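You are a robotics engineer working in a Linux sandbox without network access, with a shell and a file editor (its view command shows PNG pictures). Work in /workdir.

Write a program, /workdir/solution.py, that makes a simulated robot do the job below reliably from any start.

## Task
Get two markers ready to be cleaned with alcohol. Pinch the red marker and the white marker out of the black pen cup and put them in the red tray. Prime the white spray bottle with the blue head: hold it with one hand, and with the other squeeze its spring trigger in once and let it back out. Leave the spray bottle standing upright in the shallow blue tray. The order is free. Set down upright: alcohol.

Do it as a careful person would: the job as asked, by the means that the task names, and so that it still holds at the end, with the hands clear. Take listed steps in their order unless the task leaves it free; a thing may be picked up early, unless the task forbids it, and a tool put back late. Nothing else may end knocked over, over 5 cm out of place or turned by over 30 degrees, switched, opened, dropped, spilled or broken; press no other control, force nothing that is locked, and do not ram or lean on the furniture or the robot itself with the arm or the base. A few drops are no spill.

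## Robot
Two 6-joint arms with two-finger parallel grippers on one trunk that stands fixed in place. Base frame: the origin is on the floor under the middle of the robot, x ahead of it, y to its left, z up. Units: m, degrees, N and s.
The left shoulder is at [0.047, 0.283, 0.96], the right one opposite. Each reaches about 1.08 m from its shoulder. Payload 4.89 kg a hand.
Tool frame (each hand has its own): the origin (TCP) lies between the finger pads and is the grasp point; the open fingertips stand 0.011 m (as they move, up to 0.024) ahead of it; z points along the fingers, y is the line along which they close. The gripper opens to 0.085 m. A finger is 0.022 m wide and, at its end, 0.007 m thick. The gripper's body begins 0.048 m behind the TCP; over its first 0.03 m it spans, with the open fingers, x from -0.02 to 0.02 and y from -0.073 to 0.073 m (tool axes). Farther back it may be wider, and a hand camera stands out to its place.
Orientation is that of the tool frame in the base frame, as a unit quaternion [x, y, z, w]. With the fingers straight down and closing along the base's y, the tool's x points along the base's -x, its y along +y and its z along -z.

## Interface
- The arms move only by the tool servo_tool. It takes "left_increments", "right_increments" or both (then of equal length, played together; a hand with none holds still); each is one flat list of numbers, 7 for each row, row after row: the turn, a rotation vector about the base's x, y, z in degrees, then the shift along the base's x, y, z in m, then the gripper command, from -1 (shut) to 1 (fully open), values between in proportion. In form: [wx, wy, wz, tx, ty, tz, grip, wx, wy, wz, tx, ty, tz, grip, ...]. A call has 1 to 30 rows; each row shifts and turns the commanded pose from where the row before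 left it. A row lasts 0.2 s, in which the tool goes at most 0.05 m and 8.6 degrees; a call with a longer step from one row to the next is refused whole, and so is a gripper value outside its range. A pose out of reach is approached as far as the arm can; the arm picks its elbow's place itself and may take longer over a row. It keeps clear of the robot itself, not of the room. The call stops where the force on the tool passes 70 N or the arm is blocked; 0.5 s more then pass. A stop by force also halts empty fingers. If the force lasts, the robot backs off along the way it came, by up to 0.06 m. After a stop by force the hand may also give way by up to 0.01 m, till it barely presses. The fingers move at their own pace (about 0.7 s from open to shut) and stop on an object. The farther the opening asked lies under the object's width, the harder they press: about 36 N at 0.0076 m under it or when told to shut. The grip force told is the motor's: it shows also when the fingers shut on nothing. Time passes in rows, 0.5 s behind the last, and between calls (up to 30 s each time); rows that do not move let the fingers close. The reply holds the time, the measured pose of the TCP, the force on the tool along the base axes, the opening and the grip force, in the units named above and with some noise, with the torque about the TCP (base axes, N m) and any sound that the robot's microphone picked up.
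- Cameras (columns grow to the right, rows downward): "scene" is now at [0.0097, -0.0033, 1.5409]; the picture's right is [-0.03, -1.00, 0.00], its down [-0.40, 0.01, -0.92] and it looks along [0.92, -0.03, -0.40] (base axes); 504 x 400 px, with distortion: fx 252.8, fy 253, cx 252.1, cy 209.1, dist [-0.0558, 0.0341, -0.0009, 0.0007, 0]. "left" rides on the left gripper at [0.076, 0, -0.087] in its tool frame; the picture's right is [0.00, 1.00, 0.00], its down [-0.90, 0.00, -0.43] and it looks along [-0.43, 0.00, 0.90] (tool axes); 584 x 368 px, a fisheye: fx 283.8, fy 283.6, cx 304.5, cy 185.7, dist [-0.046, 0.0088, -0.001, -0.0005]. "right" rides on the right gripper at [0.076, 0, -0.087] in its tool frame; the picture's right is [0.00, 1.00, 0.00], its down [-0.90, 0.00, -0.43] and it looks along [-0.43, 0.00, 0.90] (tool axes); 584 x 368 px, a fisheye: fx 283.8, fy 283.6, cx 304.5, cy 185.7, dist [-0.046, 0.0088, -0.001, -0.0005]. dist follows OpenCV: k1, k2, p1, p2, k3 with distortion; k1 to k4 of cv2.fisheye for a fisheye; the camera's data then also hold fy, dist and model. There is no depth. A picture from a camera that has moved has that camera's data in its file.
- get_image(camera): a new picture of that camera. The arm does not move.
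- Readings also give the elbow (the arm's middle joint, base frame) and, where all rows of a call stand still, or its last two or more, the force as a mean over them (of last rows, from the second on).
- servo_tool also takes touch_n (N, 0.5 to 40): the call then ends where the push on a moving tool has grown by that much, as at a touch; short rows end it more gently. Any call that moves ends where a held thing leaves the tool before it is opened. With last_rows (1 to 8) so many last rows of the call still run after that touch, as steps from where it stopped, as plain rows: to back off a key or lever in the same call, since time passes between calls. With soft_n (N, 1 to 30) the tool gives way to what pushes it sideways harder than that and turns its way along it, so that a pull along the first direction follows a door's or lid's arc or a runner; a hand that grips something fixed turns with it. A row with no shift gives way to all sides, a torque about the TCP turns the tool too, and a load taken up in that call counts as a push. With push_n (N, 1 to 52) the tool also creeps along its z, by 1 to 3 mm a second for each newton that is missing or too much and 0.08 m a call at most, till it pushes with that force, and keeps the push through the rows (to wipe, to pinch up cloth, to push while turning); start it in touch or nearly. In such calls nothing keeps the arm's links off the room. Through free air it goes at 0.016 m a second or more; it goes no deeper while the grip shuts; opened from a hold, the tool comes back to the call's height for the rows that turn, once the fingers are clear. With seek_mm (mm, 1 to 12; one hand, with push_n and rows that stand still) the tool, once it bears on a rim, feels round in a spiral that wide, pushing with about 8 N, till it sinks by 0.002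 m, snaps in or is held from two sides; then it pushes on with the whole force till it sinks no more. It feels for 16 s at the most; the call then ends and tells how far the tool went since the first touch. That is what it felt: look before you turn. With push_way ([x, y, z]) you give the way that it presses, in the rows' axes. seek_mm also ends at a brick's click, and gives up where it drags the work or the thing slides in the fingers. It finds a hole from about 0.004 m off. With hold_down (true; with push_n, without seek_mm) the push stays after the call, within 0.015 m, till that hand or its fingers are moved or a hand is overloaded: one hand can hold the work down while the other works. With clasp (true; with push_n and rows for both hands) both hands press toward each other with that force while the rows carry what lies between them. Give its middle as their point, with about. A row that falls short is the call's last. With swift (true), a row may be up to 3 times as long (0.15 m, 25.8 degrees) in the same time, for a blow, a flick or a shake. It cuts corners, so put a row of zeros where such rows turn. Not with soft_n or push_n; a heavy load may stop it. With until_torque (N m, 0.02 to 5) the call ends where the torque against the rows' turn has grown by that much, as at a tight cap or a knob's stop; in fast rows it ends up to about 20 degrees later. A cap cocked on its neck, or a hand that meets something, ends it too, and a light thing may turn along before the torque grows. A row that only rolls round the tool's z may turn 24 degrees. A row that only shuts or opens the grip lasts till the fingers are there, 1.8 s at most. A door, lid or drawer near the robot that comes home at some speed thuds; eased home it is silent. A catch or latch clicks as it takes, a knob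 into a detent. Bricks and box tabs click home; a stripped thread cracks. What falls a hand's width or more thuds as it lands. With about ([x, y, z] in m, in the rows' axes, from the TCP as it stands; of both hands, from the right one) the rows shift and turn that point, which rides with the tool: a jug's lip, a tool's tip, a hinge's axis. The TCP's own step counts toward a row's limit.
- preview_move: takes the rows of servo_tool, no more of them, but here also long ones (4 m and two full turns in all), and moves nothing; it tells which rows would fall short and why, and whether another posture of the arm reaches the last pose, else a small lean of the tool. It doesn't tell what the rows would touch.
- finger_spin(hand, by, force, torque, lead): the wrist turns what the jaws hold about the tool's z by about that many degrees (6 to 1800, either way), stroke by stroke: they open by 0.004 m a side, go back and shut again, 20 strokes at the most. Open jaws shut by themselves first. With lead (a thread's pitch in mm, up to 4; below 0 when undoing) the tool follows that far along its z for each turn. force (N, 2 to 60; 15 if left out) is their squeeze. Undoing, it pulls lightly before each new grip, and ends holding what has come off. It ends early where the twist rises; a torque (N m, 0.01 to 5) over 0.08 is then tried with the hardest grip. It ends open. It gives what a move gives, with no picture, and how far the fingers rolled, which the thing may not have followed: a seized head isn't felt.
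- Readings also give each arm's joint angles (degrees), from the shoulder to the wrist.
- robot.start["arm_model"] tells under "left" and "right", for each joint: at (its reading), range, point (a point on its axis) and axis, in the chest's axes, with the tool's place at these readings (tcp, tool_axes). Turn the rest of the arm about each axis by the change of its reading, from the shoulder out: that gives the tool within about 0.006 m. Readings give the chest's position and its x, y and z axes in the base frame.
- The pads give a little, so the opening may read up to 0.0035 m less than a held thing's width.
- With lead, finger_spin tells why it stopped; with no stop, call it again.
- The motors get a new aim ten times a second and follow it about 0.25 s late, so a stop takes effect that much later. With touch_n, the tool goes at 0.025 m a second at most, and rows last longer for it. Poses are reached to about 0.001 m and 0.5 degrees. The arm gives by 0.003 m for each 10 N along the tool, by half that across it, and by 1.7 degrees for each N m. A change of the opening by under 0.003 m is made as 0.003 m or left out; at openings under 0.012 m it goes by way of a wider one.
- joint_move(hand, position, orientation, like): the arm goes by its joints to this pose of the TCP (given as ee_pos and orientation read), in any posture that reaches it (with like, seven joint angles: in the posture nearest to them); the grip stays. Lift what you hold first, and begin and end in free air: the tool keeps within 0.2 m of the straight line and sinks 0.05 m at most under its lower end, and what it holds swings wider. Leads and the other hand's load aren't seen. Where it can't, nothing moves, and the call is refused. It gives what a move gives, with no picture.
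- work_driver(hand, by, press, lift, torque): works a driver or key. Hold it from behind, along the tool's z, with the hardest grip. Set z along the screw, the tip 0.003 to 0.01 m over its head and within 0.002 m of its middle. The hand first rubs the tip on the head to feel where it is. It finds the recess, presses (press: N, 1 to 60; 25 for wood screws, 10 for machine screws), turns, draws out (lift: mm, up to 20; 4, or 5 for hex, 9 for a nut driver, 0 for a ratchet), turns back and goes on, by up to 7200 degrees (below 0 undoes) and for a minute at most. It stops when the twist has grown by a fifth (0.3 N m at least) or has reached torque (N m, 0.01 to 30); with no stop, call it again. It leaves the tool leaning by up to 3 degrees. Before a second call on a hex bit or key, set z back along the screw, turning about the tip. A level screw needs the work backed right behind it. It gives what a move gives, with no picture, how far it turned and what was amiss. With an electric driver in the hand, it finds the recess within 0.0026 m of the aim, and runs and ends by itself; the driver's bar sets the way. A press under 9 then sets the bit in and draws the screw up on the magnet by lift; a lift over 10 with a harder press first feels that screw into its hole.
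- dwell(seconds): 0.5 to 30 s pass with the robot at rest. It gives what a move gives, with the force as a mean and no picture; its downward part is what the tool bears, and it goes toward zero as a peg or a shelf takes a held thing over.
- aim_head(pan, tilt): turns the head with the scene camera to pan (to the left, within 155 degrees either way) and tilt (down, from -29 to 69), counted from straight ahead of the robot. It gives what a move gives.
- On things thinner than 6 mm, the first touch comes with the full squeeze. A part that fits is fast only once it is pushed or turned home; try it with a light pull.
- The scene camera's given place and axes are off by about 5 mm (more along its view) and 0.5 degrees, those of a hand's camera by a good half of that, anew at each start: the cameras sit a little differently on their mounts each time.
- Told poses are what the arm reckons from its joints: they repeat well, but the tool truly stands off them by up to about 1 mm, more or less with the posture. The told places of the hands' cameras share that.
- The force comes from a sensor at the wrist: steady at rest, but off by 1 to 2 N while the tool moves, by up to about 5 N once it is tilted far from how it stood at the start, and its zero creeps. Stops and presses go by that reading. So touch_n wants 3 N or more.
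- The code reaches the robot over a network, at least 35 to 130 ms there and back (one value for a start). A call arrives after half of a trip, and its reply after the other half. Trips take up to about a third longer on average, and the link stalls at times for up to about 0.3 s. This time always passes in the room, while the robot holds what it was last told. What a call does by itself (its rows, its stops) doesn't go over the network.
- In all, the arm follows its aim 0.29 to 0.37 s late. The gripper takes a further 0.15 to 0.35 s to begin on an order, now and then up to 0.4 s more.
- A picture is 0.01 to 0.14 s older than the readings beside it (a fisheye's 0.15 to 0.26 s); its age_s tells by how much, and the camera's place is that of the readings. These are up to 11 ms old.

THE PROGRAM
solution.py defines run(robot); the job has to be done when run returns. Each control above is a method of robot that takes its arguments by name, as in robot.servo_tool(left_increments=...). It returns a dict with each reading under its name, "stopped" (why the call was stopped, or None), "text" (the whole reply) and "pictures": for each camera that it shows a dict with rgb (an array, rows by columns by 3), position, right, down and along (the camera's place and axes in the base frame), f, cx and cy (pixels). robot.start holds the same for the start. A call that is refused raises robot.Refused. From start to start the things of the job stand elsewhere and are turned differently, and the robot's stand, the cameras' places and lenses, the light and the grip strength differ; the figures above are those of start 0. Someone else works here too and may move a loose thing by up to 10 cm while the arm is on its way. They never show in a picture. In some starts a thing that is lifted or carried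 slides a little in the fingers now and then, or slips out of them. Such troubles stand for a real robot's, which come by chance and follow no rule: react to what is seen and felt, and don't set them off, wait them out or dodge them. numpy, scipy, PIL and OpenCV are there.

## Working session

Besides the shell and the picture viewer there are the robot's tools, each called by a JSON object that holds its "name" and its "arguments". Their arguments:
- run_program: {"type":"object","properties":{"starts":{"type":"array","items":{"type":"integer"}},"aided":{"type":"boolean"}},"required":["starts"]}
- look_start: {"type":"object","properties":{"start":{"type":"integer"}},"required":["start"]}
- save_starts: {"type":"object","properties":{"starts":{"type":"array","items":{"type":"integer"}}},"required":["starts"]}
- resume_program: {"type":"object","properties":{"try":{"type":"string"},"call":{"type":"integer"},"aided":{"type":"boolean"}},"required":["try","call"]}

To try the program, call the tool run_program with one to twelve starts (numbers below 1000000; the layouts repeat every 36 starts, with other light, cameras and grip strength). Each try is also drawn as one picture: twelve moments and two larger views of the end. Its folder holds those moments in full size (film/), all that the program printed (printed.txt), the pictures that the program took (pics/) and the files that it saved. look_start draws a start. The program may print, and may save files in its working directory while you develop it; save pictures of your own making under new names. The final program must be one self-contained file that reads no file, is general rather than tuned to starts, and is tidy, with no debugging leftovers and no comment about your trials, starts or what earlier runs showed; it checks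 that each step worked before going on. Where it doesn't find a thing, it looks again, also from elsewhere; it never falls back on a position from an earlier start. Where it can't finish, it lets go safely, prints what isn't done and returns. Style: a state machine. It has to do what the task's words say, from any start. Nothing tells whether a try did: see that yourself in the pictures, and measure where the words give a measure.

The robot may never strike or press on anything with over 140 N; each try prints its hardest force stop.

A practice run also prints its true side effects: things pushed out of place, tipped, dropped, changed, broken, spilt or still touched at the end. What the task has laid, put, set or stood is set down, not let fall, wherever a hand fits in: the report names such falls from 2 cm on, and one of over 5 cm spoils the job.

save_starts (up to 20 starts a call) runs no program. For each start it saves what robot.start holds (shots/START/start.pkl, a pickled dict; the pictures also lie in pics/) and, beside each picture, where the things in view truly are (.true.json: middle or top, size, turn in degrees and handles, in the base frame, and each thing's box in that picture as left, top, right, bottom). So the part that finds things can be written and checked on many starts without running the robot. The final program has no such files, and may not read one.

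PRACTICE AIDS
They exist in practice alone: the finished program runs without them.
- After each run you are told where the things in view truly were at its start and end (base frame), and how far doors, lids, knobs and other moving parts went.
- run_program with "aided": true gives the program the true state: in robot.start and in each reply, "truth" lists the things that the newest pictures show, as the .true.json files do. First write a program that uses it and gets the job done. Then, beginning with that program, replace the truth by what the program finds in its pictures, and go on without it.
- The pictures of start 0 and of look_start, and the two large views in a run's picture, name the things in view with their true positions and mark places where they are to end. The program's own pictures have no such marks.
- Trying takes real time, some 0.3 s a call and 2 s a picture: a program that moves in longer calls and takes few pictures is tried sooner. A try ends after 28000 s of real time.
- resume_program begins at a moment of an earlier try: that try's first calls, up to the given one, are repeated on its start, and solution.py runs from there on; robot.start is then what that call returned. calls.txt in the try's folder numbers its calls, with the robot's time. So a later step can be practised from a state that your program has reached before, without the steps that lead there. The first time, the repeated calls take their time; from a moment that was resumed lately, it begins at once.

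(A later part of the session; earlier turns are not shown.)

```bash
cd /workdir && cat src/c_world.py src/d_plan.py
```

```text
# ---------------------------------------------------------------- clearance and routes

FAR = 0.06
ROUGH, SLIGHT = 0.035, 0.005
SAG = 0.035  # A load may slide down in the fingers, so it is carried that much higher over other things.
FIGURES = Shape([Prism(BLUE_HALF, TRAY_CORNER, 0, FIGURE_HEIGHT)])
SWERVES = [(up, back, side) for up in (0, 0.03, 0.07, 0.12, 0.19) for back in (0, 0.08, 0.18) for side in (0, -0.12, 0.12)]


class World:
    """What is known of the arms, the desk and the things on it."""

    def __init__(self):
        self.arms = [Arm("left"), Arm("right")]
        self.desk = Desk(Desk.POINTS[..., 0] > 0.45, np.zeros(Desk.POINTS.shape[:2], bool))
        self.trunk = Thing("trunk", TRUNK, standing(np.array([-0.03, 0, 0])))
        self.bottle = Thing("spray bottle", BOTTLE)
        self.cup = Thing("pen cup", CUP)
        self.red_tray = Thing("red tray", tray_shape("red", RED_HALF, 0.035))
        self.blue_tray = Thing("blue tray", tray_shape("teal", BLUE_HALF, 0.025))
        self.markers = [Thing("white marker", marker_shape("white")), Thing("red marker", marker_shape("scarlet"))]
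        self.fixtures = [self.bottle, self.red_tray, self.cup, self.blue_tray]
        self.figures = []
        self.random, self.unrest = np.random.default_rng(0), 0.0

    def other(self, arm):
        return self.arms[arm is self.arms[0]]

    def floor(self, points):
        """The points, moved down to the floor of a tray or the cup, or else to the desk."""
        raised = False
        for vessel in (self.red_tray, self.blue_tray, self.cup):
            raised = raised | vessel.surrounds(points)
        return triple(points[..., 0], points[..., 1], DESK + TRAY_FLOOR * raised)

    def things(self, without=()):
        """The things whose places are known. Till the blue tray is measured, its figures count as one block."""
        tray = self.blue_tray
        things = [*self.fixtures, *self.markers]
        if tray.measured:
            things += self.figures
        elif tray not in without:
            things.append(Thing("figures", FIGURES, tray.pose, tray.doubt))
        return [thing for thing in things if thing.pose is not None and thing not in without]

    def measured(self, without):
        return [thing for thing in self.things([without]) if thing.measured]

    def mistrust(self, thing):
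        """Takes a thing, and what lies in it, to be only roughly where it was."""
        held = [arm.held for arm in self.arms]
        for other in self.things(held):
            if other is thing or thing.shape.prisms[0].wall and thing.surrounds(other.place):
                other.doubt = ROUGH

    def whim(self, count):
        """Chance costs. They grow with the setbacks, so that a plan which has failed is not made again."""
        return self.unrest * self.random.random(count)

    def clearance(self, arm, joints, width=None, load=None, without=(), partner=None, sag=0.0):
        """The least gap, up to FAR, round the arm for each row of joint angles; -inf for a row out of reach.

        Unless partner tells where the other arm is, it counts as parked if its hand is empty.
        """
        joints = np.atleast_2d(joints)
        gaps = np.full(len(joints), -np.inf)
        valid = ~np.isnan(joints[:, 0])
        if not valid.any():
            return gaps
        centres, radii, links = arm.body(joints[valid], arm.width if width is None else width, load)
        gap = np.minimum(FAR, self.desk.distance(centres, wary=radii > 0.015) - radii - 0.01 * (radii > 0.045))
        hand, inner = slice(links + PAD_BALLS, None), slice(INNER_BALLS)
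        own = np.linalg.norm(centres[:, hand, None] - centres[:, None, inner], axis=-1)
        gap[:, 0] = np.minimum(gap[:, 0], np.min(own - radii[hand, None] - radii[inner], axis=(1, 2)) + 0.01)
        if load is not None and sag:
            centres = np.concatenate([centres, centres[:, -len(load):] - sag * UP], axis=1)
            radii, gap = np.append(radii, load[:, 3]), np.hstack([gap, gap[:, -len(load):]])
        other = self.other(arm)
        partner = partner or other.cloud(None if other.held else REST[other.flipped])
        for obstacle in self.things([*without, arm.held]) + [self.trunk, partner]:
            low, high = obstacle.bounds()
            reach = (radii + FAR)[:, None]
            near = np.all((centres > low - reach) & (centres < high + reach), axis=-1)
            if near.any():
                gap[near] = np.minimum(gap[near], obstacle.distance(centres[near]) - radii[near.nonzero()[1]])
        gaps[valid] = gap.min(axis=1)
        return gaps

    def sweep(self, arm, flipped, start, goal, **how):
        """The gaps along a straight move of the tool; -inf if the arm cannot follow it."""
        joints = arm.inverse(line(start, goal), flipped)
        if not np.all(np.abs(np.diff(joints, axis=0)) < 25):
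            return np.array([-np.inf])
        return self.clearance(arm, joints, **how)

    def route(self, arm, goal, level=False):
        """Legs (rows of joint angles) that lead the arm to the goal in its present posture, or None.

        The legs run straight in the joints; level legs run straight in the room, so that a load stays upright.
        """
        if np.isnan(goal[0]):
            return None
        start, flipped, margin = arm.joints, arm.flipped, 0.02 if arm.held else 0.03
        how = dict(load=arm.load, partner=self.other(arm).cloud(), sag=SAG)
        ends = [arm.forward(start), arm.forward(goal)]
        end_gaps = self.clearance(arm, [start, goal], **how)
        if end_gaps[1] < -0.002:
            return None
        stops = [[start], [goal]]
        for pose, found in zip(ends, stops):
            out = unit((pose[:3, 3] - arm.mount) * [1, 1, 0])
            shifts = np.array([up * UP - back * out + side * np.cross(UP, out) for up, back, side in SWERVES[1:]])
            joints = arm.inverse(shifted(pose, shifts), flipped)
            found.extend(joints[self.clearance(arm, joints, **how) > margin])
        chains = [[start, a, b, goal] for a, b in itertools.product(*stops)]
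        if not level:
            chains += [[start, a, REST[flipped], b, goal] for a, b in itertools.product(stops[0][:12], stops[1][:12])]
        legs = {}

        def leg(a, b):
            key = (a.tobytes(), b.tobytes())
            if key not in legs:
                if level:
                    joints = np.vstack([a, arm.inverse(line(arm.forward(a), arm.forward(b), 0.02), flipped)[1:]])
                else:
                    joints = np.linspace(a, b, int(np.abs((b - a) * [2, 2, 2, 1, 1, 0.5]).max() / 3) + 2)
                legs[key] = None
                if np.all(np.abs(np.diff(joints, axis=0)) < 25):
                    poses = arm.forward(joints)
                    needed = margin
                    for pose, gap in zip(ends, end_gaps):
                        distance, angle = apart(pose[None], poses)
                        needed = np.minimum(needed, gap - 0.003 + 0.05 * np.maximum(distance + angle / 500 - 0.03, 0))
                    if all(np.all(self.clearance(arm, joints[part], **how) >= needed[part])
                           for part in (slice(2, None, 5), slice(None))):
                        legs[key] = joints
            return legs[key]

        def length(chain):
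            return sum(np.linalg.norm((b - a) * [2, 2, 2, 1, 1, 0.5]) + 5 for a, b in zip(chain, chain[1:]) if a is not b)

        for chain in sorted(chains, key=length):
            pairs = [(a, b) for a, b in zip(chain, chain[1:]) if a is not b]
            if len(legs) > 500:
                break
            if all(leg(a, b) is not None for a, b in pairs[:1] + pairs[:0:-1]):
                return [leg(a, b) for a, b in pairs]
        return None


# ---------------------------------------------------------------- plans for looking

def shortfall(gap, wanted):
    """0 for a gap as wide as wanted, 1 for none."""
    return np.clip(1 - gap / wanted, 0, None)


def plan_view(world, arms, target, distance, elevation, subjects=(), sights=(), legs=None):
    """The arm and the joint angles from which a hand camera best sees the target, from another side than before.

    With legs, on which the other arm brings its load there, the view keeps clear of them and is from that hand's side.
    """
    heading, slope, span, off = combinations(np.arange(0, 360, 15.0), [15, 25, 35, 45, 55, 65],
                                             distance * np.array([1, 1.25, 1.6, 2.1]), [-10, 4, -22])
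    sight = way(heading, slope)
    cost = np.abs(slope - elevation) / 30 + 2 * np.log(span / distance) + np.abs(off + 10) / 20 + world.whim(len(off))
    for earlier in sights:
        cost += 6 * shortfall(np.degrees(np.arccos(np.clip(sight @ earlier, -1, 1))), 45)
    rays = target - np.linspace(0.1, 1, 14)[:, None, None] * span[:, None] * sight
    for thing in world.things(subjects):
        if thing.bounds()[1][2] > target[2]:
            cost += 4 * shortfall(np.maximum(thing.distance(rays).min(axis=0), 0), 0.035)
    partner = None
    if legs:
        holder, path = world.other(arms[0]), np.vstack(legs)
        partner = holder.cloud(np.vstack([path[::3], path[-1]]), load=holder.load)
        gaps = holder.cloud(path[-1]).distance(rays[3:].reshape(-1, 3)).reshape(-1, len(span)).min(axis=0)
        cost += 6 * shortfall(np.maximum(gaps, 0), 0.05) + 5 * shortfall(np.abs(sight @ holder.forward(path[-1])[:3, 1]), 0.8)
    options = []
    for arm, flipped, camera_up in itertools.product(arms, (False, True), (False, True)):
        poses = aimed(rays[-1], heading, slope - (CAMERA_TILT + off) * (1 if camera_up else -1), camera_up)
        joints = arm.inverse(shifted(poses, -poses[:, :3, :3] @ CAMERA_AT), flipped)
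        travel = np.linalg.norm(np.nan_to_num(joints - (arm.joints if flipped == arm.flipped else REST[flipped])), axis=1)
        total = cost + strain(joints) + 1.5 * (flipped != arm.flipped) + travel / 200
        best = np.argsort(total)[:min(150, np.isfinite(total).sum())]
        clear = world.clearance(arm, joints[best], OPEN, partner=partner) > 0.045
        options += [(total[i], arm, joints[i]) for i in best[clear]]
    if not options:
        raise Setback("no hand camera gets a view")
    return min(options, key=lambda option: option[0])[1:]


# ---------------------------------------------------------------- plans for the markers

PINCH_OPEN, PINCH_RELEASE, PINCH_RUN = 0.040, 0.023, 0.07
LAY_HOVER = 0.055

Pinch = namedtuple("Pinch", "cost arm flipped pose lift")
Lay = namedtuple("Lay", "cost pose")


def plan_lay(world, arm, flipped, marker, hold, site):
    """The best tool pose in which the marker, held like this, lies flat in the red tray or on a site of its size."""
    end, skew, across, bank = combinations([0, 180], np.arange(-36, 37, 12.0), np.arange(-0.033, 0.034, 0.0055),
                                           np.arange(-30, 31, 15.0))
    axis = way(end + skew)
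    middle = across[:, None] * way(skew + 90)
    inside = -np.maximum(*(rim_distance(middle + sign * MARKER_HALF * axis, RED_HALF, TRAY_CORNER) for sign in (-1, 1)))
    inside -= TRAY_WALL + MARKER_RADIUS
    facing = hold[:3, :3].T @ [0, 0, -1.0]
    upward = np.cos(np.radians(bank))[:, None] * UP + np.sin(np.radians(bank))[:, None] * np.cross(axis, UP)
    poses = site @ frame(middle, upward, axis) @ standing(np.zeros(3), -heading_of(facing)) @ np.linalg.inv(hold)
    load, pads = load_balls(marker.shape, hold), hand_balls(2 * MARKER_RADIUS)[:PAD_BALLS]
    marker_low = placed(poses, load[:, :3])[..., 2].min(axis=1) - MARKER_RADIUS
    drop = marker_low - np.minimum(marker_low, placed(poses, pads[:, :3])[..., 2].min(axis=1) - 0.005)
    poses = shifted(poses, (world.floor(site[:3, 3])[2] + drop - marker_low)[:, None] * UP)
    joints = arm.inverse(poses, flipped)
    cost = strain(joints) + strain(arm.inverse(shifted(poses, LAY_HOVER * UP), flipped))
    cost += 2 * shortfall(inside, 0.012) + 40 * drop + np.abs(bank) / 40 + np.abs(skew) / 40 + world.whim(len(end))
    if not any(world.red_tray.surrounds(other.place) for other in world.things([marker]) if other in world.markers):
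        cost += 4 * shortfall(np.abs(across), 0.016)
    cost += 5 * (drop > 0.017)
    cost[(inside < 0.002) | (drop > 0.04)] = np.inf
    keep = np.argsort(cost)[:min(200, np.isfinite(cost).sum())]
    raised = arm.inverse(shifted(poses[keep], 0.006 * UP), flipped)
    gap = world.clearance(arm, raised, PINCH_RELEASE, load, without=[marker])
    cost = np.where(gap > 0.002, cost[keep] + 3 * shortfall(gap, 0.008), np.inf)
    if not np.isfinite(cost).any():
        return None
    return Lay(cost.min(), poses[keep][cost.argmin()])


def plan_pinch(world, marker):
    """The best way to pinch a marker where it stands or lies so that the same hand can lay it in the red tray."""
    heading, pitch, along, depth, side = combinations(np.arange(0, 360, 7.5), [30, 45, 60, 75, 89],
                                                      [0.040, 0.054, 0, -0.040], [0.010, 0.004, -0.002], [1, -1])
    z, axis = way(heading, pitch), marker.pose[:3, 2]
    y = np.cross(z, axis)
    origin = marker.place + along[:, None] * axis - (fingertip(2 * MARKER_RADIUS) - depth)[:, None] * z
    poses = frame(origin, np.cross(unit(y) * side[:, None], z), z)
    cost = (0.010 - depth) * 150 + np.abs(along) * 10 + np.abs(unit(y)[:, 2]) + world.whim(len(y))
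    keep = (np.linalg.norm(y, axis=1) > 0.6) & (world.cup.distance(origin + 0.015 * z) > 0.008)
    lift = 0.05 * UP
    if world.cup.surrounds(marker.place):
        keep &= origin[:, 2] > DESK + CUP_HEIGHT + 0.02
        lift = (DESK + CUP_HEIGHT + SAG + 0.01 - marker.lowest) * UP
    poses, cost, options = poses[keep], cost[keep], []
    for arm, flipped in itertools.product(world.arms, (False, True)):
        joints = arm.inverse(poses, flipped)
        total = cost + strain(joints) + strain(arm.inverse(shifted(poses, lift), flipped)) + 0.3 * flipped
        total += np.linalg.norm(world.red_tray.place - arm.mount)
        joints[~np.isfinite(total)] = np.nan
        gap = world.clearance(arm, joints, 2 * MARKER_RADIUS, without=[marker])
        joints[gap < 0.001] = np.nan
        gap = np.minimum(gap, world.clearance(arm, joints, PINCH_OPEN, without=[marker]))
        total += 3 * shortfall(gap, 0.007)
        options += [Pinch(total[i], arm, flipped, poses[i], lift) for i in np.flatnonzero(gap > 0.001)]
    best, lays = None, {}
    for option in sorted(options, key=lambda option: option.cost):
        if best and option.cost > best.cost - 0.3 or len(lays) > 120:
            break
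        _, arm, flipped, pose, _ = option
        hold = np.linalg.inv(pose) @ marker.pose
        key = (arm.name, flipped, *np.rint(hold[:3, 2] * 12), *np.rint(hold[:3, 3] * 200))
        if key not in lays:
            lays[key] = plan_lay(world, arm, flipped, marker, hold, world.red_tray.pose)
        if not lays[key] or best and option.cost + lays[key].cost > best.cost:
            continue
        if min(*world.sweep(arm, flipped, backed(pose, PINCH_RUN), pose, width=PINCH_OPEN, without=[marker]),
               *world.sweep(arm, flipped, pose, shifted(pose, lift), width=2 * MARKER_RADIUS, without=[marker])) > 0.001:
            best = option._replace(cost=option.cost + lays[key].cost)
    return best


# ---------------------------------------------------------------- plans for the bottle

BODY, SHOULDER, NECK = 0.075, 0.119, 0.137
GRIP_RUN, GRIP_LIFT, NARROW = 0.09, 0.04, 0.043
KNUCKLE_DEPTH, KNUCKLE_HALF = 0.031, 0.0195
TRAY_HOVER = 0.065
TRIGGER_HEIGHT, TRIGGER_RUN = 0.147, 0.10
TRIGGER_MIDDLE = 0.0100
REGRIP_COST = 3.0
LEVEL_ROLL = 100.0  # A hand rolled farther points back at the robot and cannot carry a load level from there.


class Grip:
    """A way to hold the bottle by its body, shoulder or neck. Face 0 is from behind, 180 from the nozzle's side."""

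    def __init__(self, arm, height, face, short, flipped, pitch):
        self.arm, self.flipped = arm, flipped
        if height == BODY:
            room = KNUCKLE_DEPTH * np.cos(np.radians(pitch)) - KNUCKLE_HALF * np.sin(np.radians(pitch))
            short = max(short, BODY_HALF[face % 180 != 0] - room)
        self.pose = self.first_pose = aimed(height * UP - short * way(face), face, pitch, flipped)
        self.width = {BODY: 2 * BODY_HALF[face % 180 == 0], SHOULDER: 0.042, NECK: 2 * NECK_RADIUS}[height]
        self.frees_trigger = height == BODY and face % 180 == 0 and flipped and pitch <= 10
        self.cost = {BODY: 0.0, SHOULDER: 2.0, NECK: 1.0}[height] + 0.3 * (face % 180 != 0) + 0.1 * (face == 180)
        self.cost += 0.6 * (not flipped) + 50 * max(short - 0.008, 0) + pitch / 100
        self.opening = next((opening for opening in (OPEN, NARROW) if opening > self.width and self.fits(opening)), None)

    def fits(self, opening):
        """Whether the hand comes in this far open and shuts without meeting the trigger or the head."""
        bottle, top = (Thing("", Shape(prisms), np.eye(4)) for prisms in (BOTTLE.prisms, BOTTLE.prisms[2:]))
        stages = [(backed(self.pose, back), opening) for back in (0, 0.02, 0.04)]
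        for pose, width in stages + [(self.pose, (opening + self.width) / 2), (self.pose, self.width)]:
            hand = hand_balls(width)
            centres = placed(pose, hand[:, :3])
            if min(np.min((bottle.distance(centres) - hand[:, 3])[PAD_BALLS:]) + 0.003,
                   np.min(top.distance(centres) - hand[:, 3])) < 0.003:
                return False
        return True

    def slid(self):
        """This grip as the bottle now sits in the fingers."""
        grip = copy.copy(self)
        grip.pose = np.linalg.inv(self.arm.hold)
        distance, angle = apart(grip.pose, self.first_pose)
        grip.frees_trigger = self.frees_trigger and distance < 0.012 and angle < 10
        return grip


def all_grips(world):
    body = itertools.product([BODY], (0, 180, 90, -90), (0.008, 0.018),
                             [(True, 0), (True, 10), (True, 18), (False, 28), (False, 38)])
    neck = itertools.product([NECK], range(0, 360, 15), [0.006, 0.012],
                             [(True, 0), (True, 12), (True, 24), (False, 14), (False, 24), (False, 32)])
    shoulder = itertools.product([SHOULDER], range(75, 286, 15), [0.011], [(True, 0), (True, 8), (False, 16)])
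    grips = [Grip(arm, *kind, *style) for *kind, style in [*body, *neck, *shoulder] for arm in world.arms]
    return [grip for grip in grips if grip.opening]


def grip_cost(world, grip, feet, lift=GRIP_LIFT, margin=0.004, rough=False):
    """What it costs to take or leave the bottle with this grip at each of these poses; inf where it cannot be done."""
    arm, poses = grip.arm, feet @ grip.pose
    stages = [poses, backed(poses, GRIP_RUN), shifted(poses, lift * UP)]
    joints = [arm.inverse(stage, grip.flipped) for stage in stages]
    carries = (np.abs(joints[0][:, 5]) < LEVEL_ROLL) | (feet[:, 2, 2] < 0.9)
    cost = np.where(carries, sum(strain(rows) for rows in joints) / 2, np.inf)
    if rough:
        return cost
    joints.append(arm.inverse(shifted(poses, (stages[1] - poses)[..., :3, 3] / 2), grip.flipped))
    gap = np.full(len(poses), FAR)
    for rows in joints:
        rows[~np.isfinite(cost) | (gap < margin)] = np.nan
        gap = np.minimum(gap, world.clearance(arm, rows, grip.opening, without=[world.bottle]))
    return np.where(gap > margin, cost + 2 * shortfall(gap, 0.015), np.inf)


def tray_spots(world):
    """For each yaw, the pose in the blue tray that leaves the bottle the widest gap to figures and walls."""
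    tray = world.blue_tray
    xs, ys = combinations(np.arange(-0.09, 0.091, 0.001), np.arange(-0.044, 0.045, 0.002))
    middles, poses, gaps = triple(xs, ys, TRAY_FLOOR), [], []
    figures = [tray.local(figure.place) for figure in world.figures]
    for yaw in np.arange(0, 180, 7.5):
        turn = standing(np.zeros(3), yaw)
        outline = placed(turn, ring(BODY_HALF, BODY_CORNER, 0))[::2]
        gap = -rim_distance(middles[:, None] + outline, BLUE_HALF, TRAY_CORNER).max(axis=1) - TRAY_WALL - 0.001
        walls = gap
        for figure in figures:
            gap = np.minimum(gap, rim_distance((figure - middles) @ turn[:3, :3], BODY_HALF, BODY_CORNER) - FIGURE_RADIUS)
        best = np.argmax(gap + 0.02 * walls)
        poses += [tray.pose @ standing(middles[best], yaw + half) for half in (0, 180)]
        gaps += [gap[best]] * 2
    return np.array(poses), np.array(gaps)


def plan_stand(world, grip, spots):
    """The cost and the bottle's pose for the best place in the blue tray that this grip reaches."""
    poses, gaps = spots
    usable = gaps > 0.002
    if not usable.any():
        return np.inf, None
    cost = grip_cost(world, grip, poses[usable], TRAY_HOVER, 0.002) + 14 * shortfall(gaps[usable], 0.008)
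    return cost.min(), poses[usable][cost.argmin()]


def free_feet(world, held, step, radius=0.055):
    """Poses on bare desk, well away from its edge and from other things, and how crowded they are."""
    points = Desk.POINTS[::step, ::step].reshape(-1, 3)
    room = np.minimum(world.desk.read(world.desk.room, points), -world.desk.read(world.desk.beyond, points) - 0.02)
    for thing in world.things([held]):
        gap = thing.distance(points + (thing.middle[2] - DESK) * UP)
        if thing.shape.prisms[0].wall:
            gap = rim_distance(thing.local(points), *thing.shape.prisms[0][:2]) - thing.doubt
        room = np.minimum(room, gap)
    keep = (room > radius) & (np.linalg.norm(points[:, :2], axis=1) < 1.1)
    index, yaw = combinations(np.flatnonzero(keep), np.arange(0, 360, 15.0))
    return standing(points[index], yaw), shortfall(room[index], radius + 0.065) + world.whim(len(index)) / 2


def trigger_pose(side, pitch):
    """Where, in the bottle's frame, the fingers span the trigger and the back of the collar."""
    return aimed(triple(TRIGGER_MIDDLE, 0, TRIGGER_HEIGHT) - 0.004 * way(side, pitch), side, pitch, camera_up=True)


def plan_priming(world, grip):
    """Yields, best first, a pose for the bottle low over the desk, and the other hand's pose in the bottle's frame."""
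    holder, presser = grip.arm, world.other(grip.arm)
    feet, crowding = free_feet(world, world.bottle, 3)
    options = []
    for lift, side, pitch in itertools.product((GRIP_LIFT, 0.07, 0.11), (90, -90), (0, 10)):
        raised, reach = shifted(feet, lift * UP), trigger_pose(side, pitch)
        joints = [holder.inverse(raised @ np.linalg.inv(holder.hold), True), presser.inverse(raised @ reach, True),
                  presser.inverse(raised @ backed(reach, TRIGGER_RUN), True)]
        cost = sum(strain(rows) for rows in joints) + crowding + 20 * lift + pitch / 30
        cost += 2 * apart(world.bottle.pose[None], feet)[0]
        options += [(cost[i], raised[i], reach, [rows[i] for rows in joints]) for i in np.flatnonzero(np.isfinite(cost))]
    options.sort(key=lambda option: option[0])
    load = holder.load
    for _, foot, reach, (held, pressing, waiting) in options[:2500]:
        partner = holder.cloud(held, grip.width)
        if (world.clearance(holder, held, grip.width, load, [world.bottle])[0] > 0.018
                and world.clearance(presser, [pressing, waiting], OPEN, None, [world.bottle], partner).min() > 0.015):
            yield foot, reach


def plan_regrip(world, grip, next_costs):
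    """Yields, best first, poses on the desk where the bottle can be left with this grip and taken with a better one."""
    feet, crowding = free_feet(world, world.bottle, 4)
    distance = apart(world.bottle.pose[None], feet)[0]
    change = np.abs(grip.arm.inverse(feet @ grip.pose, grip.flipped) - grip.arm.joints).max(axis=1)
    cost = 2 * crowding + 2 * distance + (change / 90) ** 2 + grip_cost(world, grip, feet, rough=True)
    feet, cost = feet[np.isfinite(cost)], cost[np.isfinite(cost)]
    takers = sorted((taker for taker in next_costs if np.isfinite(next_costs[taker])), key=next_costs.get)[:16]
    if not takers or not len(feet):
        return
    totals = np.array([cost + next_costs[taker] + 2 * grip_cost(world, taker, feet, 0.05, rough=True) for taker in takers])
    leaving = {}
    for flat in np.argsort(totals, axis=None)[:2000]:
        taker, spot = np.unravel_index(flat, totals.shape)
        if not np.isfinite(totals[taker, spot]):
            return
        foot = feet[spot:spot + 1]
        if spot not in leaving:
            leaving[spot] = np.isfinite(grip_cost(world, grip, foot, margin=0.012)[0])
        if leaving[spot] and np.isfinite(grip_cost(world, takers[taker], foot, 0.05, margin=0.018)[0]):
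            leaving[spot] = False
            yield foot[0]




def plan_lay_aside(world, arm):
    """Yields ways for the arm to lay the marker that it holds on bare desk nearby."""
    sites, crowding = free_feet(world, arm.held, 4, MARKER_HALF + 0.03)
    for site in sites[np.argsort(crowding + 3 * apart(arm.held.pose[None], sites)[0])[:400:7]]:
        if lay := plan_lay(world, arm, arm.flipped, arm.held, arm.hold, site):
            yield lay
```

```bash
cd /workdir && cat src/e_drive.py src/f_sight.py
```

```text
# ---------------------------------------------------------------- moving

ROW_SHIFT, ROW_TURN, ROWS_A_CALL = 0.035, 7.0, 30
TOUCH, BUMP = 4.0, 8.0


class Driver:
    """Moves the arms and the head, keeps the readings up to date, and raises a Setback where a move fails."""

    def __init__(self, robot, world):
        self.robot, self.world = robot, world
        self.note(robot.start)
        for arm in world.arms:
            arm.asked_width = arm.width

    def note(self, reply):
        for arm in self.world.arms:
            arm.update(reply)

    def call(self, control, **arguments):
        """Returns why the call was stopped, if it was."""
        try:
            reply = control(**arguments)
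        except self.robot.Refused as refusal:
            raise Setback(f"a call was refused: {refusal}") from None
        self.note(reply)
        for arm in self.world.arms:
            thing = arm.held
            if thing and arm.width < 0.3 * arm.held_width:
                arm.held = None
                thing.pose, thing.doubt = shifted(thing.pose, (DESK - thing.lowest) * UP), ROUGH
                raise Setback(f"the {thing.name} slipped out of the {arm.name} hand")
            if thing and arm.width < arm.held_width - 0.008:
                arm.held_width = arm.width
                raise Setback(f"the {thing.name} has slid far in the {arm.name} hand")
        return reply["stopped"]

    def servo(self, arm, poses, **options):
        poses = np.concatenate([arm.pose[None], poses])
        rows = np.column_stack([turn_between(poses[:-1], poses[1:]), np.diff(poses[:, :3, 3], axis=0),
                                np.full(len(poses) - 1, np.clip(2 * arm.asked_width / OPEN - 1, -1, 1))])
        return self.call(self.robot.servo_tool, **{f"{arm.name}_increments": rows.ravel().tolist()}, **options)

    def glide(self, arm, poses, speed=1.0, joints=None):
        """Goes through the poses, easing in and out."""
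        distance, angle = apart(poses[:-1], poses[1:])
        if joints is not None:
            angle = np.maximum(angle, np.abs(np.diff(joints, axis=0)).max(axis=1))
        marks = np.append(0, np.cumsum(np.maximum(distance / ROW_SHIFT, angle / ROW_TURN) + 1e-6)) / speed
        count = int(marks[-1]) + 4
        pace = np.clip(np.minimum(np.arange(count), np.arange(count)[::-1]) + 1, 0, 3)
        stops = np.minimum(marks[-1] * np.cumsum(np.append(pace, 0)) / pace.sum(), marks[-1])
        axes = Slerp(marks, Rotation.from_matrix(poses[:, :3, :3]))(stops).as_matrix()
        origins = np.column_stack([np.interp(stops, marks, values) for values in poses[:, :3, 3].T])
        rows = frame(origins, axes[:, :, 0], axes[:, :, 2])
        for part in np.array_split(rows, -(-len(rows) // ROWS_A_CALL)):
            stopped = self.servo(arm, part)
            distance, angle = apart(arm.pose, part[-1])
            if stopped or distance > 0.008 or angle > 4:
                raise Setback(f"the {arm.name} arm did not arrive: {stopped or 'it fell short'}")

    def straight(self, arm, pose, speed=0.4):
        self.glide(arm, np.array([arm.pose, pose]), speed)

    def follow(self, arm, legs):
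        if legs is None:
            raise Setback(f"there is no clear way for the {arm.name} arm")
        for joints in legs:
            if np.abs(joints[-1] - joints[0]).max() > 0.05:
                self.glide(arm, arm.forward(joints), 0.65 if arm.held else 1.0, joints)

    def travel(self, arm, joints):
        """Goes to these joint angles round what is in the way, flipping the wrist on the way if they ask for it."""
        flipped = bool(joints[4] < 0)
        if np.isnan(joints[0]):
            raise Setback(f"a pose is out of the {arm.name} arm's reach")
        if flipped != arm.flipped:
            self.travel(arm, GATE[arm.flipped])
            gate = arm.forward(GATE[flipped])
            self.call(self.robot.joint_move, hand=arm.name, position=gate[:3, 3].tolist(),
                      orientation=Rotation.from_matrix(gate[:3, :3]).as_quat().tolist(),
                      like=np.insert(GATE[flipped], 2, 0).tolist())
            if flipped != arm.flipped:
                raise Setback(f"the {arm.name} wrist did not flip")
        self.follow(arm, self.world.route(arm, joints))

    def feel(self, arm, pose, force=BUMP, step=0.005):
        """Goes slowly and straight to the pose; tells whether the hand or its load touched something on the way."""
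        poses = line(arm.pose, pose, max(step, apart(arm.pose, pose)[0] / (ROWS_A_CALL - 3)))
        return self.servo(arm, np.concatenate([poses[1:], poses[-1:]]), touch_n=force) is not None

    def back_out(self, arm):
        """Draws a hand that is close to something back or up, whichever leads into the clear."""
        if self.world.clearance(arm, arm.joints, load=arm.load)[0] < 0.035:
            goals = [shifted(arm.pose, 0.06 * UP)] + [backed(arm.pose, GRIP_RUN)] * (not arm.held)
            gaps = [self.world.sweep(arm, arm.flipped, arm.pose, goal, load=arm.load) for goal in goals]
            self.feel(arm, goals[np.argmax([gap.mean() + gap.min() for gap in gaps])])

    def park(self, arm):
        if np.abs(arm.joints - REST[arm.flipped]).max() > 3:
            self.travel(arm, REST[arm.flipped])

    def set_width(self, arm, width):
        """Moves the fingers and waits till they are there."""
        if abs(width - arm.asked_width) > 0.002:
            arm.asked_width = width
            self.servo(arm, np.array([arm.pose] * 7))

    def grasp(self, arm, thing, width, hold):
        """Shuts the fingers on a thing of this width, or opens them again if they do not find it."""
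        before = arm.asked_width
        self.set_width(arm, 0.0)
        found = arm.width
        if not width - 0.005 < found < width + 0.004:
            self.set_width(arm, before)
            self.world.mistrust(thing)
            raise Setback(f"the fingers shut at {found:.3f} m, which is not the {thing.name}")
        arm.held, arm.hold, arm.held_width = thing, hold, found

    def release(self, arm, width):
        arm.held.doubt, arm.held = SLIGHT, None
        self.set_width(arm, width)

    def aim_head(self, pan):
        self.call(self.robot.aim_head, pan=float(pan), tilt=35.0)


# ---------------------------------------------------------------- pictures

WOOD = np.array([215.0, 200.0, 150.0], np.float32)


def ramp(values, zero, one):
    return np.clip((values - zero) / (one - zero), 0, 1)


class Mount:
    """How a camera truly sits, from where it is told to sit, and how well the fit scored that showed it."""

    def __init__(self):
        self.offset, self.score = np.eye(4), 0.0


class Picture:
    """A picture with its colours balanced on the desk's wood, and the balls of the arms as they stood."""

    def __init__(self, data, mount, arms):
        self.told, self.mount = frame(*(np.array(data[key]) for key in ("position", "right", "along"))), mount
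        self.focal, self.centre = np.array([data["f"], data["fy"]]), np.array([data["cx"], data["cy"]])
        self.distortion, self.fisheye = data["dist"], data["model"] == "fisheye"
        rgb = cv2.GaussianBlur(np.asarray(data["rgb"], np.float32), (0, 0), 0.6)
        red, green, blue = np.moveaxis(rgb, -1, 0)
        wood = (red > 100) & (np.abs(green - 0.91 * red) < 0.11 * red) & (np.abs(blue - 0.66 * red) < 0.15 * red)
        self.rgb = rgb * WOOD / (np.median(rgb[wood], axis=0) if wood.sum() > 500 else 0.9 * WOOD)
        centres, radii = np.vstack([arm.centres for arm in arms]), np.concatenate([arm.radii for arm in arms])
        outside = np.linalg.norm(centres - self.position, axis=1) > radii + 0.025
        self.centres, self.radii = centres[outside], radii[outside] + 0.003

    @property
    def view(self):
        """The camera's true pose, as far as it is known by now."""
        return self.told @ self.mount.offset

    @property
    def position(self):
        return self.view[:3, 3]

    @cached_property
    def colours(self):
        """For each colour, how well each pixel has it, from 0 to 1."""
        total = self.rgb.sum(axis=-1) + 10
        r, g, b = np.moveaxis(self.rgb, -1, 0) / total
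        light, redness, coolness = total / WOOD.sum(), r - g - 2.5 * np.maximum(g - b, 0), b - r
        hue = (g - r) / np.maximum(coolness, 0.01)
        red = ramp(redness, 0.03, 0.15) * ramp(light, 0.06, 0.12)
        glow = redness * total
        red_around = cv2.blur(red * glow, (141, 141)) / np.maximum(cv2.blur(red, (141, 141)), 0.5)
        return {"red": red,
                "scarlet": ramp(glow - np.maximum(red_around, 20), 0, 55),
                "teal": ramp(coolness, 0.10, 0.22) * ramp(hue, 0.42, 0.54),
                "blue": ramp(coolness, 0.06, 0.22) * ramp(hue, 0.68, 0.56),
                "white": ramp(coolness, -0.095, -0.035) * ramp(coolness, 0.2, 0.12) * ramp(light, 0.35, 0.7),
                "grey": ramp(coolness, -0.08, -0.03) * ramp(coolness, 0.26, 0.14),
                "black": ramp(light, 0.55, 0.3) * ramp(redness * light, 0.05, 0.02) * ramp(coolness, 0.25, 0.15),
                "wood": ramp(light, 0.45, 0.6) * (r - g < 0.06) * (b > 0.2) * ((coolness < -0.06) | (light > 1.1))}

    def project(self, points):
        x, y, z = np.moveaxis(((points - self.position) @ self.view[:3, :3]).astype(np.float32), -1, 0)
        k = self.distortion
        if self.fisheye:
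            radius = np.hypot(x, y) + 1e-9
            angle = np.arctan2(radius, z)
            square = angle * angle
            scale = angle * (1 + square * (k[0] + square * (k[1] + square * (k[2] + square * k[3])))) / radius
            u, v, seen = x * scale, y * scale, angle < 1.04
        else:
            a, b = x / np.maximum(z, 0.01), y / np.maximum(z, 0.01)
            square = a * a + b * b
            scale = 1 + square * (k[0] + square * (k[1] + square * k[4]))
            u = a * scale + 2 * k[2] * a * b + k[3] * (square + 2 * a * a)
            v, seen = b * scale + k[2] * (square + 2 * b * b) + 2 * k[3] * a * b, square < 2.5
        return np.where(seen[..., None], np.stack([u, v], axis=-1) * self.focal + self.centre, -9).astype(np.float32)

    @staticmethod
    def sample(layer, pixels):
        """The layer's values at a table of pixels."""
        return cv2.remap(layer.astype(np.float32, copy=False), pixels, None, cv2.INTER_LINEAR)

    def shows(self, points, things=()):
        """Which points lie in the picture, hidden by neither the arms nor these things."""
        pixels = self.project(points)
        shown = np.all((pixels > 6) & (pixels < np.subtract(self.rgb.shape[1::-1], 7)), axis=-1)
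        rays, centres = points - self.position, self.centres - self.position
        along = np.clip(unit(rays) @ centres.T, 0, np.linalg.norm(rays, axis=1, keepdims=True))
        shown &= np.all(dot(centres, centres) + along * (along - 2 * unit(rays) @ centres.T) > self.radii ** 2, axis=1)
        if things:
            way_out = points[:, None] - np.arange(0.005, 0.25, 0.005)[:, None] * unit(rays)[:, None]
            ahead = dot(way_out - self.position, rays[:, None]) > 0
            for thing in things:
                low, high = thing.bounds()
                near = ahead & np.all((way_out > low - 0.002) & (way_out < high + 0.002), axis=-1)
                near[near] = thing.distance(way_out[near]) < 0.0015
                shown &= ~near.any(axis=1)
        return shown


# ---------------------------------------------------------------- fitting outlines

PROBE_PIXELS = np.array([-6.0, -2.5, -0.9, 0.9, 2.5, 6.0])
Fit = namedtuple("Fit", "score shown pose")


class Outline:
    """Probes just inside and outside the outline that a part has in a picture, fixed to the thing."""

    def __init__(self, picture, part, pose, things=None):
        self.picture, self.layer = picture, picture.colours[part.colour]
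        rays = placed(pose, part.corners) - picture.position
        sight = unit(rays.mean(axis=0))
        view = frame(sight, unit(np.cross(sight, picture.view[:3, 1])), sight)[:3, :3]
        flat = rays @ view[:, :2] / np.maximum(rays @ view[:, 2:], 0.01)
        hull = cv2.convexHull(flat.astype(np.float32), returnPoints=False).ravel()
        hull = np.append(hull, hull[0])
        marks = np.append(0, np.cumsum(np.linalg.norm(np.diff(flat[hull], axis=0), axis=1)))
        at = np.interp((np.arange(part.probes) + 0.5) / part.probes * marks[-1], marks, np.arange(len(hull)))
        start, edge = rays[hull[at.astype(int)]], np.diff(rays[hull], axis=0)[at.astype(int)]
        points = start + (at % 1)[:, None] * edge
        pixel = np.linalg.norm(points, axis=1, keepdims=True) / picture.focal[0]
        probes = points[:, None] + np.clip(pixel * PROBE_PIXELS, -0.006, 0.006)[..., None] * unit(np.cross(edge, points))[:, None]
        if things is not None:
            probes = probes[picture.shows(points + picture.position, things)]
        self.probes = placed(np.linalg.inv(pose), probes + picture.position)

    def contrast(self, poses):
        """For each pose, the sum over the probes of how much more the inside has the colour than the outside."""
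        pixels = self.picture.project(placed(poses, self.probes[::2, [0, -1]].reshape(-1, 3)))
        values = self.picture.sample(self.layer, pixels)
        return 2 * np.sum(values[:, ::2] - values[:, 1::2], axis=1)

    def match(self, poses):
        """Like contrast, and sharper: it also asks for an edge right on the outline."""
        pixels = self.picture.project(placed(poses, self.probes.reshape(-1, 3)))
        deep, inner, _, _, outer, far = self.picture.sample(self.layer, pixels).reshape(len(poses), -1, 6).T
        rgb = self.picture.sample(self.picture.rgb, pixels).reshape(len(poses), -1, 6, 3)
        edge = np.linalg.norm(rgb[:, :, 2] - rgb[:, :, 3], axis=-1).T
        return np.sum(0.25 * (deep - far) + 0.25 * (inner - outer) + 0.6 * inner * edge / (edge + 40), axis=0)


def refine(shape, pose, pictures, spread, things=(), pivot=None, rounds=12):
    """The pose near this one in which the shape fits the pictures best.

    Spread tells how far it may shift along and turn about the axes of the pivot, which is level unless given.
    """
    pivot = standing(pose[:3, 3]) if pivot is None else pivot
    rest, spread = np.linalg.inv(pivot) @ pose, np.asarray(spread, float)
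    random, mean, covariance = np.random.default_rng(0), np.zeros(6), np.eye(6)
    probes = len(pictures) * sum(part.probes for part in shape.parts)
    for remaining in range(rounds, -1, -1):
        pose = pivot @ twist(mean * spread) @ rest
        outlines = [Outline(picture, part, pose, things) for picture in pictures for part in shape.parts]
        outlines = [outline for outline in outlines if len(outline.probes)]
        shown = sum(len(outline.probes) for outline in outlines)
        if not remaining or not shown:
            score = sum(outline.match(pose[None])[0] for outline in outlines) / max(shown, 0.25 * probes)
            return Fit(score, shown / probes, pose)
        steps = random.multivariate_normal(mean, covariance, 30 * np.count_nonzero(spread), method="eigh")
        poses = pivot @ twist(steps * spread) @ rest
        scores = sum(outline.match(poses) for outline in outlines) / shown
        best = steps[np.argsort(0.002 * dot(steps, steps) - scores)[:len(steps) // 7]]
        covariance = 0.2 * covariance + 0.8 * (best - mean).T @ (best - mean) / len(best)
        mean = best.mean(axis=0)


def search(shape, pictures, rests, places, count=4):
    """The few best poses, well apart, of those that the rests take when they are shifted to the places."""
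    part, found = shape.parts[0], []
    hints = [cv2.dilate(picture.colours[part.colour], np.ones((7, 7))) for picture in pictures]
    tiles = np.unique(np.rint(places / 0.12), axis=0, return_inverse=True)[1].ravel()
    for rest in rests:
        corners = placed(rest, part.corners)
        middles = places + np.average(corners, axis=0, weights=ramp(corners[:, 2], *corners[:, 2].max() - [0.2, 0]))
        likely = sum(picture.sample(hint, picture.project(middles[None]))[0] > 0.3 for picture, hint in zip(pictures, hints))
        for tile in np.unique(tiles[likely > 0]):
            poses = shifted(rest, places[(tiles == tile) & (likely > 0)])
            middle = shifted(rest, (poses[:, :3, 3] - rest[:3, 3]).mean(axis=0))
            scores = sum(Outline(picture, part, middle).contrast(poses) for picture in pictures for part in shape.parts)
            found.append((scores.max(), poses[scores.argmax()]))
    best = []
    for _, pose in sorted(found, key=lambda pair: -pair[0]):
        if all(shape.offset(pose, other) > 0.02 for other in best):
            best.append(pose)
            if len(best) == count:
                break
    return best


# ---------------------------------------------------------------- finding and measuring

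GONE, FOUND, SURE, CALIBRATED = 0.16, 0.25, 0.45, 0.6
REACH, NEAR = 1.3, 0.13
PADS = Shape([rod(OPEN, 0, 0.01)], [Part("black", np.column_stack(combinations(
    [-0.0105, 0.0105], [0.043 * side, 0.0445 * side], [-0.0285, 0.009])), 48) for side in (-1, 1)])
# How far a fit may shift and turn a thing, along and about x, y and z.
FLAT, ROUND = np.array([0.008, 0.008, 0, 0, 0, 8]), np.array([0.006, 0.006, 0, 0, 0, 0])
FREE, IN_FINGERS = np.array([0.004, 0.004, 0.003, 4, 4, 4]), np.array([0.003, 0, 0.006, 0, 4, 0])
ON_MOUNT = np.array([0.003, 0.003, 0.005, 0, 0, 0.3])


def grid(middle, radius, spacing, z=DESK):
    """Places on a level disc."""
    x, y = combinations(*[np.arange(-radius, radius + 1e-9, spacing)] * 2)
    return triple(middle[0] + x, middle[1] + y, z)[np.hypot(x, y) <= radius]


def upright_rests(count, span=360):
    return standing(np.zeros(3), np.arange(count) * span / count)


def leaning_rests(tilts, count, span=360):
    """Poses of a marker that leans by these angles, with its foot on the floor."""
    heading, tilt = combinations(np.arange(count) * span / count, tilts)
    axis = way(heading, tilt - 90.0)
    origin = axis * MARKER_HALF * np.where(tilt[:, None] < 45, 1, UP) + MARKER_RADIUS * np.sin(np.radians(tilt))[:, None] * UP
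    return frame(origin, way(heading, tilt), axis)


class Eyes:
    """Takes pictures and keeps the world's things up to date with them."""

    def __init__(self, robot, world):
        self.robot, self.world = robot, world
        self.mounts = {camera: Mount() for camera in ("scene", "left", "right")}

    def shoot(self, camera):
        """A new picture. Where it shows the open fingers' pads, they tell how the camera sits on its hand."""
        arms, mount = self.world.arms, self.mounts[camera]
        picture = Picture(self.robot.get_image(camera=camera)["pictures"][camera], mount, [arm.cloud() for arm in arms])
        for arm in arms:
            if arm.name == camera and arm.width > OPEN - 0.001 and mount.score < CALIBRATED:
                view = picture.view
                fit = refine(PADS, arm.pose, [picture], ON_MOUNT, None, view, rounds=16)
                if fit.score > max(mount.score, SURE):
                    mount.offset = np.linalg.inv(picture.told) @ arm.pose @ np.linalg.inv(fit.pose) @ view
                    mount.score = fit.score
        return picture

    def map_desk(self, pictures):
        points = Desk.POINTS.reshape(-1, 3)
        bare = np.zeros(Desk.POINTS.shape[:2], bool)
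        for picture in pictures:
            wood = picture.sample(picture.colours["wood"], picture.project(Desk.POINTS)) > 0.5
            wood[wood] = picture.shows(points[wood.ravel()])
            bare |= wood
        labels = ndimage.label(ndimage.binary_opening(bare, iterations=2))[0]
        if not labels.any():
            raise Setback("the desk is not in sight")
        bare &= ndimage.binary_dilation(labels == np.bincount(labels[labels > 0]).argmax(), iterations=2)
        bearing, reach = heading_of(Desk.POINTS).astype(int) // 2 + 90, np.linalg.norm(Desk.POINTS[..., :2], axis=-1)
        edge = np.full(181, np.inf)
        np.minimum.at(edge, bearing[bare], reach[bare])
        self.world.desk = Desk(reach >= ndimage.grey_opening(edge, 7)[bearing], bare)

    def fit(self, thing, pictures, spread, pose=None, pivot=None):
        return refine(thing.shape, thing.pose if pose is None else pose, pictures, spread, self.world.measured(thing), pivot)

    def kinds(self, thing, places):
        """The ways in which a thing may rest at these places: its poses at the origin, the places, and their spread."""
        world = self.world
        if thing.shape is CUP:
            return [(upright_rests(1), places, ROUND)]
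        if thing.shape.load is None:
            return [(upright_rests(15, 180), places, FLAT)]
        places = world.floor(places)
        if thing.shape is BOTTLE:
            lying = [upright_rests(18) @ frame(triple(0, 0, height), x, way(0)) for height, x in
                     [(BODY_HALF[1], way(90)), (BODY_HALF[1], way(-90)), (BODY_HALF[0], UP)]]
            return [(upright_rests(18), places, FLAT), (np.concatenate(lying), places, FREE)]
        kinds = [(leaning_rests([90], 18, 180), places, FLAT), (leaning_rests([78], 24), places, FREE)]
        if np.any(world.cup.surrounds(places)):
            feet = world.floor(grid(world.cup.place, CUP_RADIUS - 0.01, 0.003))
            kinds[:0] = [(leaning_rests([0], 1), feet, ROUND), (leaning_rests([5, 20, 35], 12), feet, FREE)]
        return kinds

    def possible(self, thing, pose):
        """Whether a marker or the bottle can have this pose without reaching into something else."""
        if thing.shape.load is None:
            return True
        centres, radii = placed(pose, thing.shape.load[:, :3]), thing.shape.load[:, 3]
        others = [*self.world.measured(thing), self.world.desk]
        return all(np.min(other.distance(centres) - radii) > -0.004 for other in others)

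    def find(self, thing, pictures, near=None):
        """The best fit of a thing near a place, or anywhere on the desk; None if the pictures do not show it."""
        desk, fits = self.world.desk, []
        places = grid(np.zeros(2), REACH, 0.01) if near is None else grid(near, NEAR, 0.005)
        for miss in thing.misses * (near is None):
            places = places[np.linalg.norm(places - miss, axis=1) > 0.08]
        for rests, spots, spread in self.kinds(thing, places[desk.read(desk.beyond, places) < 0]):
            for pose in search(thing.shape, pictures, rests, spots):
                fit = self.fit(thing, pictures, spread, pose)
                if fit.score > FOUND and self.possible(thing, fit.pose):
                    fits.append((fit.score * fit.shown ** 0.5 * (0.8 if spread is FREE else 1), fit))
            if any(fit.score > SURE for _, fit in fits):
                break
        return max(fits, key=lambda pair: pair[0])[1] if fits else None

    def locate(self, thing, pictures):
        if fit := self.find(thing, pictures):
            thing.pose, thing.doubt = fit.pose, ROUGH

    def measure(self, thing, pictures):
        if fit := self.find(thing, pictures, thing.place):
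            thing.pose, thing.doubt, thing.misses = fit.pose, 0.0, []
            if thing is self.world.blue_tray:
                self.find_figures(pictures)

    def find_figures(self, pictures):
        world, tray = self.world, self.world.blue_tray
        places = grid(tray.place, BLUE_HALF[0], 0.003)
        world.figures = []
        for pose in search(FIGURE, pictures, upright_rests(1), world.floor(places[tray.surrounds(places)]), count=6):
            figure = Thing("figure", FIGURE, pose)
            fit = self.fit(figure, pictures, ROUND)
            if fit.score * fit.shown > 0.17 and all(other.distance(fit.pose[:3, 3] + 0.01 * UP) > 0.01 for other in world.measured(None)):
                figure.pose = fit.pose
                world.figures.append(figure)

    def has_moved(self, thing, pictures, tolerance):
        """Whether the pictures show that a thing has left the place where it was measured."""
        fit = self.fit(thing, pictures, FLAT)
        return fit.shown > 0.15 and (fit.score < GONE or apart(fit.pose, thing.pose)[0] > tolerance)

    def measure_hold(self, arm, pictures):
        """Finds out from a side view how the held thing sits in the fingers by now; returns how far it has slid."""
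        thing, fits = arm.held, []
        closing, axis = arm.pose[:3, 1], thing.pose[:3, 2]
        for slide, turn in itertools.product((0, 0.02, 0.04, 0.07), (0, -20, 20)):
            pose = arm.pose @ twist(np.array([0, 0, 0, 0, turn, 0.0])) @ arm.hold
            pose = shifted(pose, -slide * np.sign(axis[2] + 0.5) * pose[:3, 2])
            pivot = frame(arm.pose[:3, 3], unit(np.cross(closing, pose[:3, 2])), pose[:3, 2])
            fits.append(self.fit(thing, pictures, IN_FINGERS, pose, pivot))
        here = self.fit(thing, pictures, FREE / 5)
        best = max(fits, key=lambda fit: fit.score * fit.shown ** 0.5)
        if best.score < max(here.score + 0.05, FOUND):
            return 0.0
        slide = thing.shape.offset(best.pose, thing.pose)
        thing.pose, arm.hold = best.pose, np.linalg.inv(arm.pose) @ best.pose
        return slide
```

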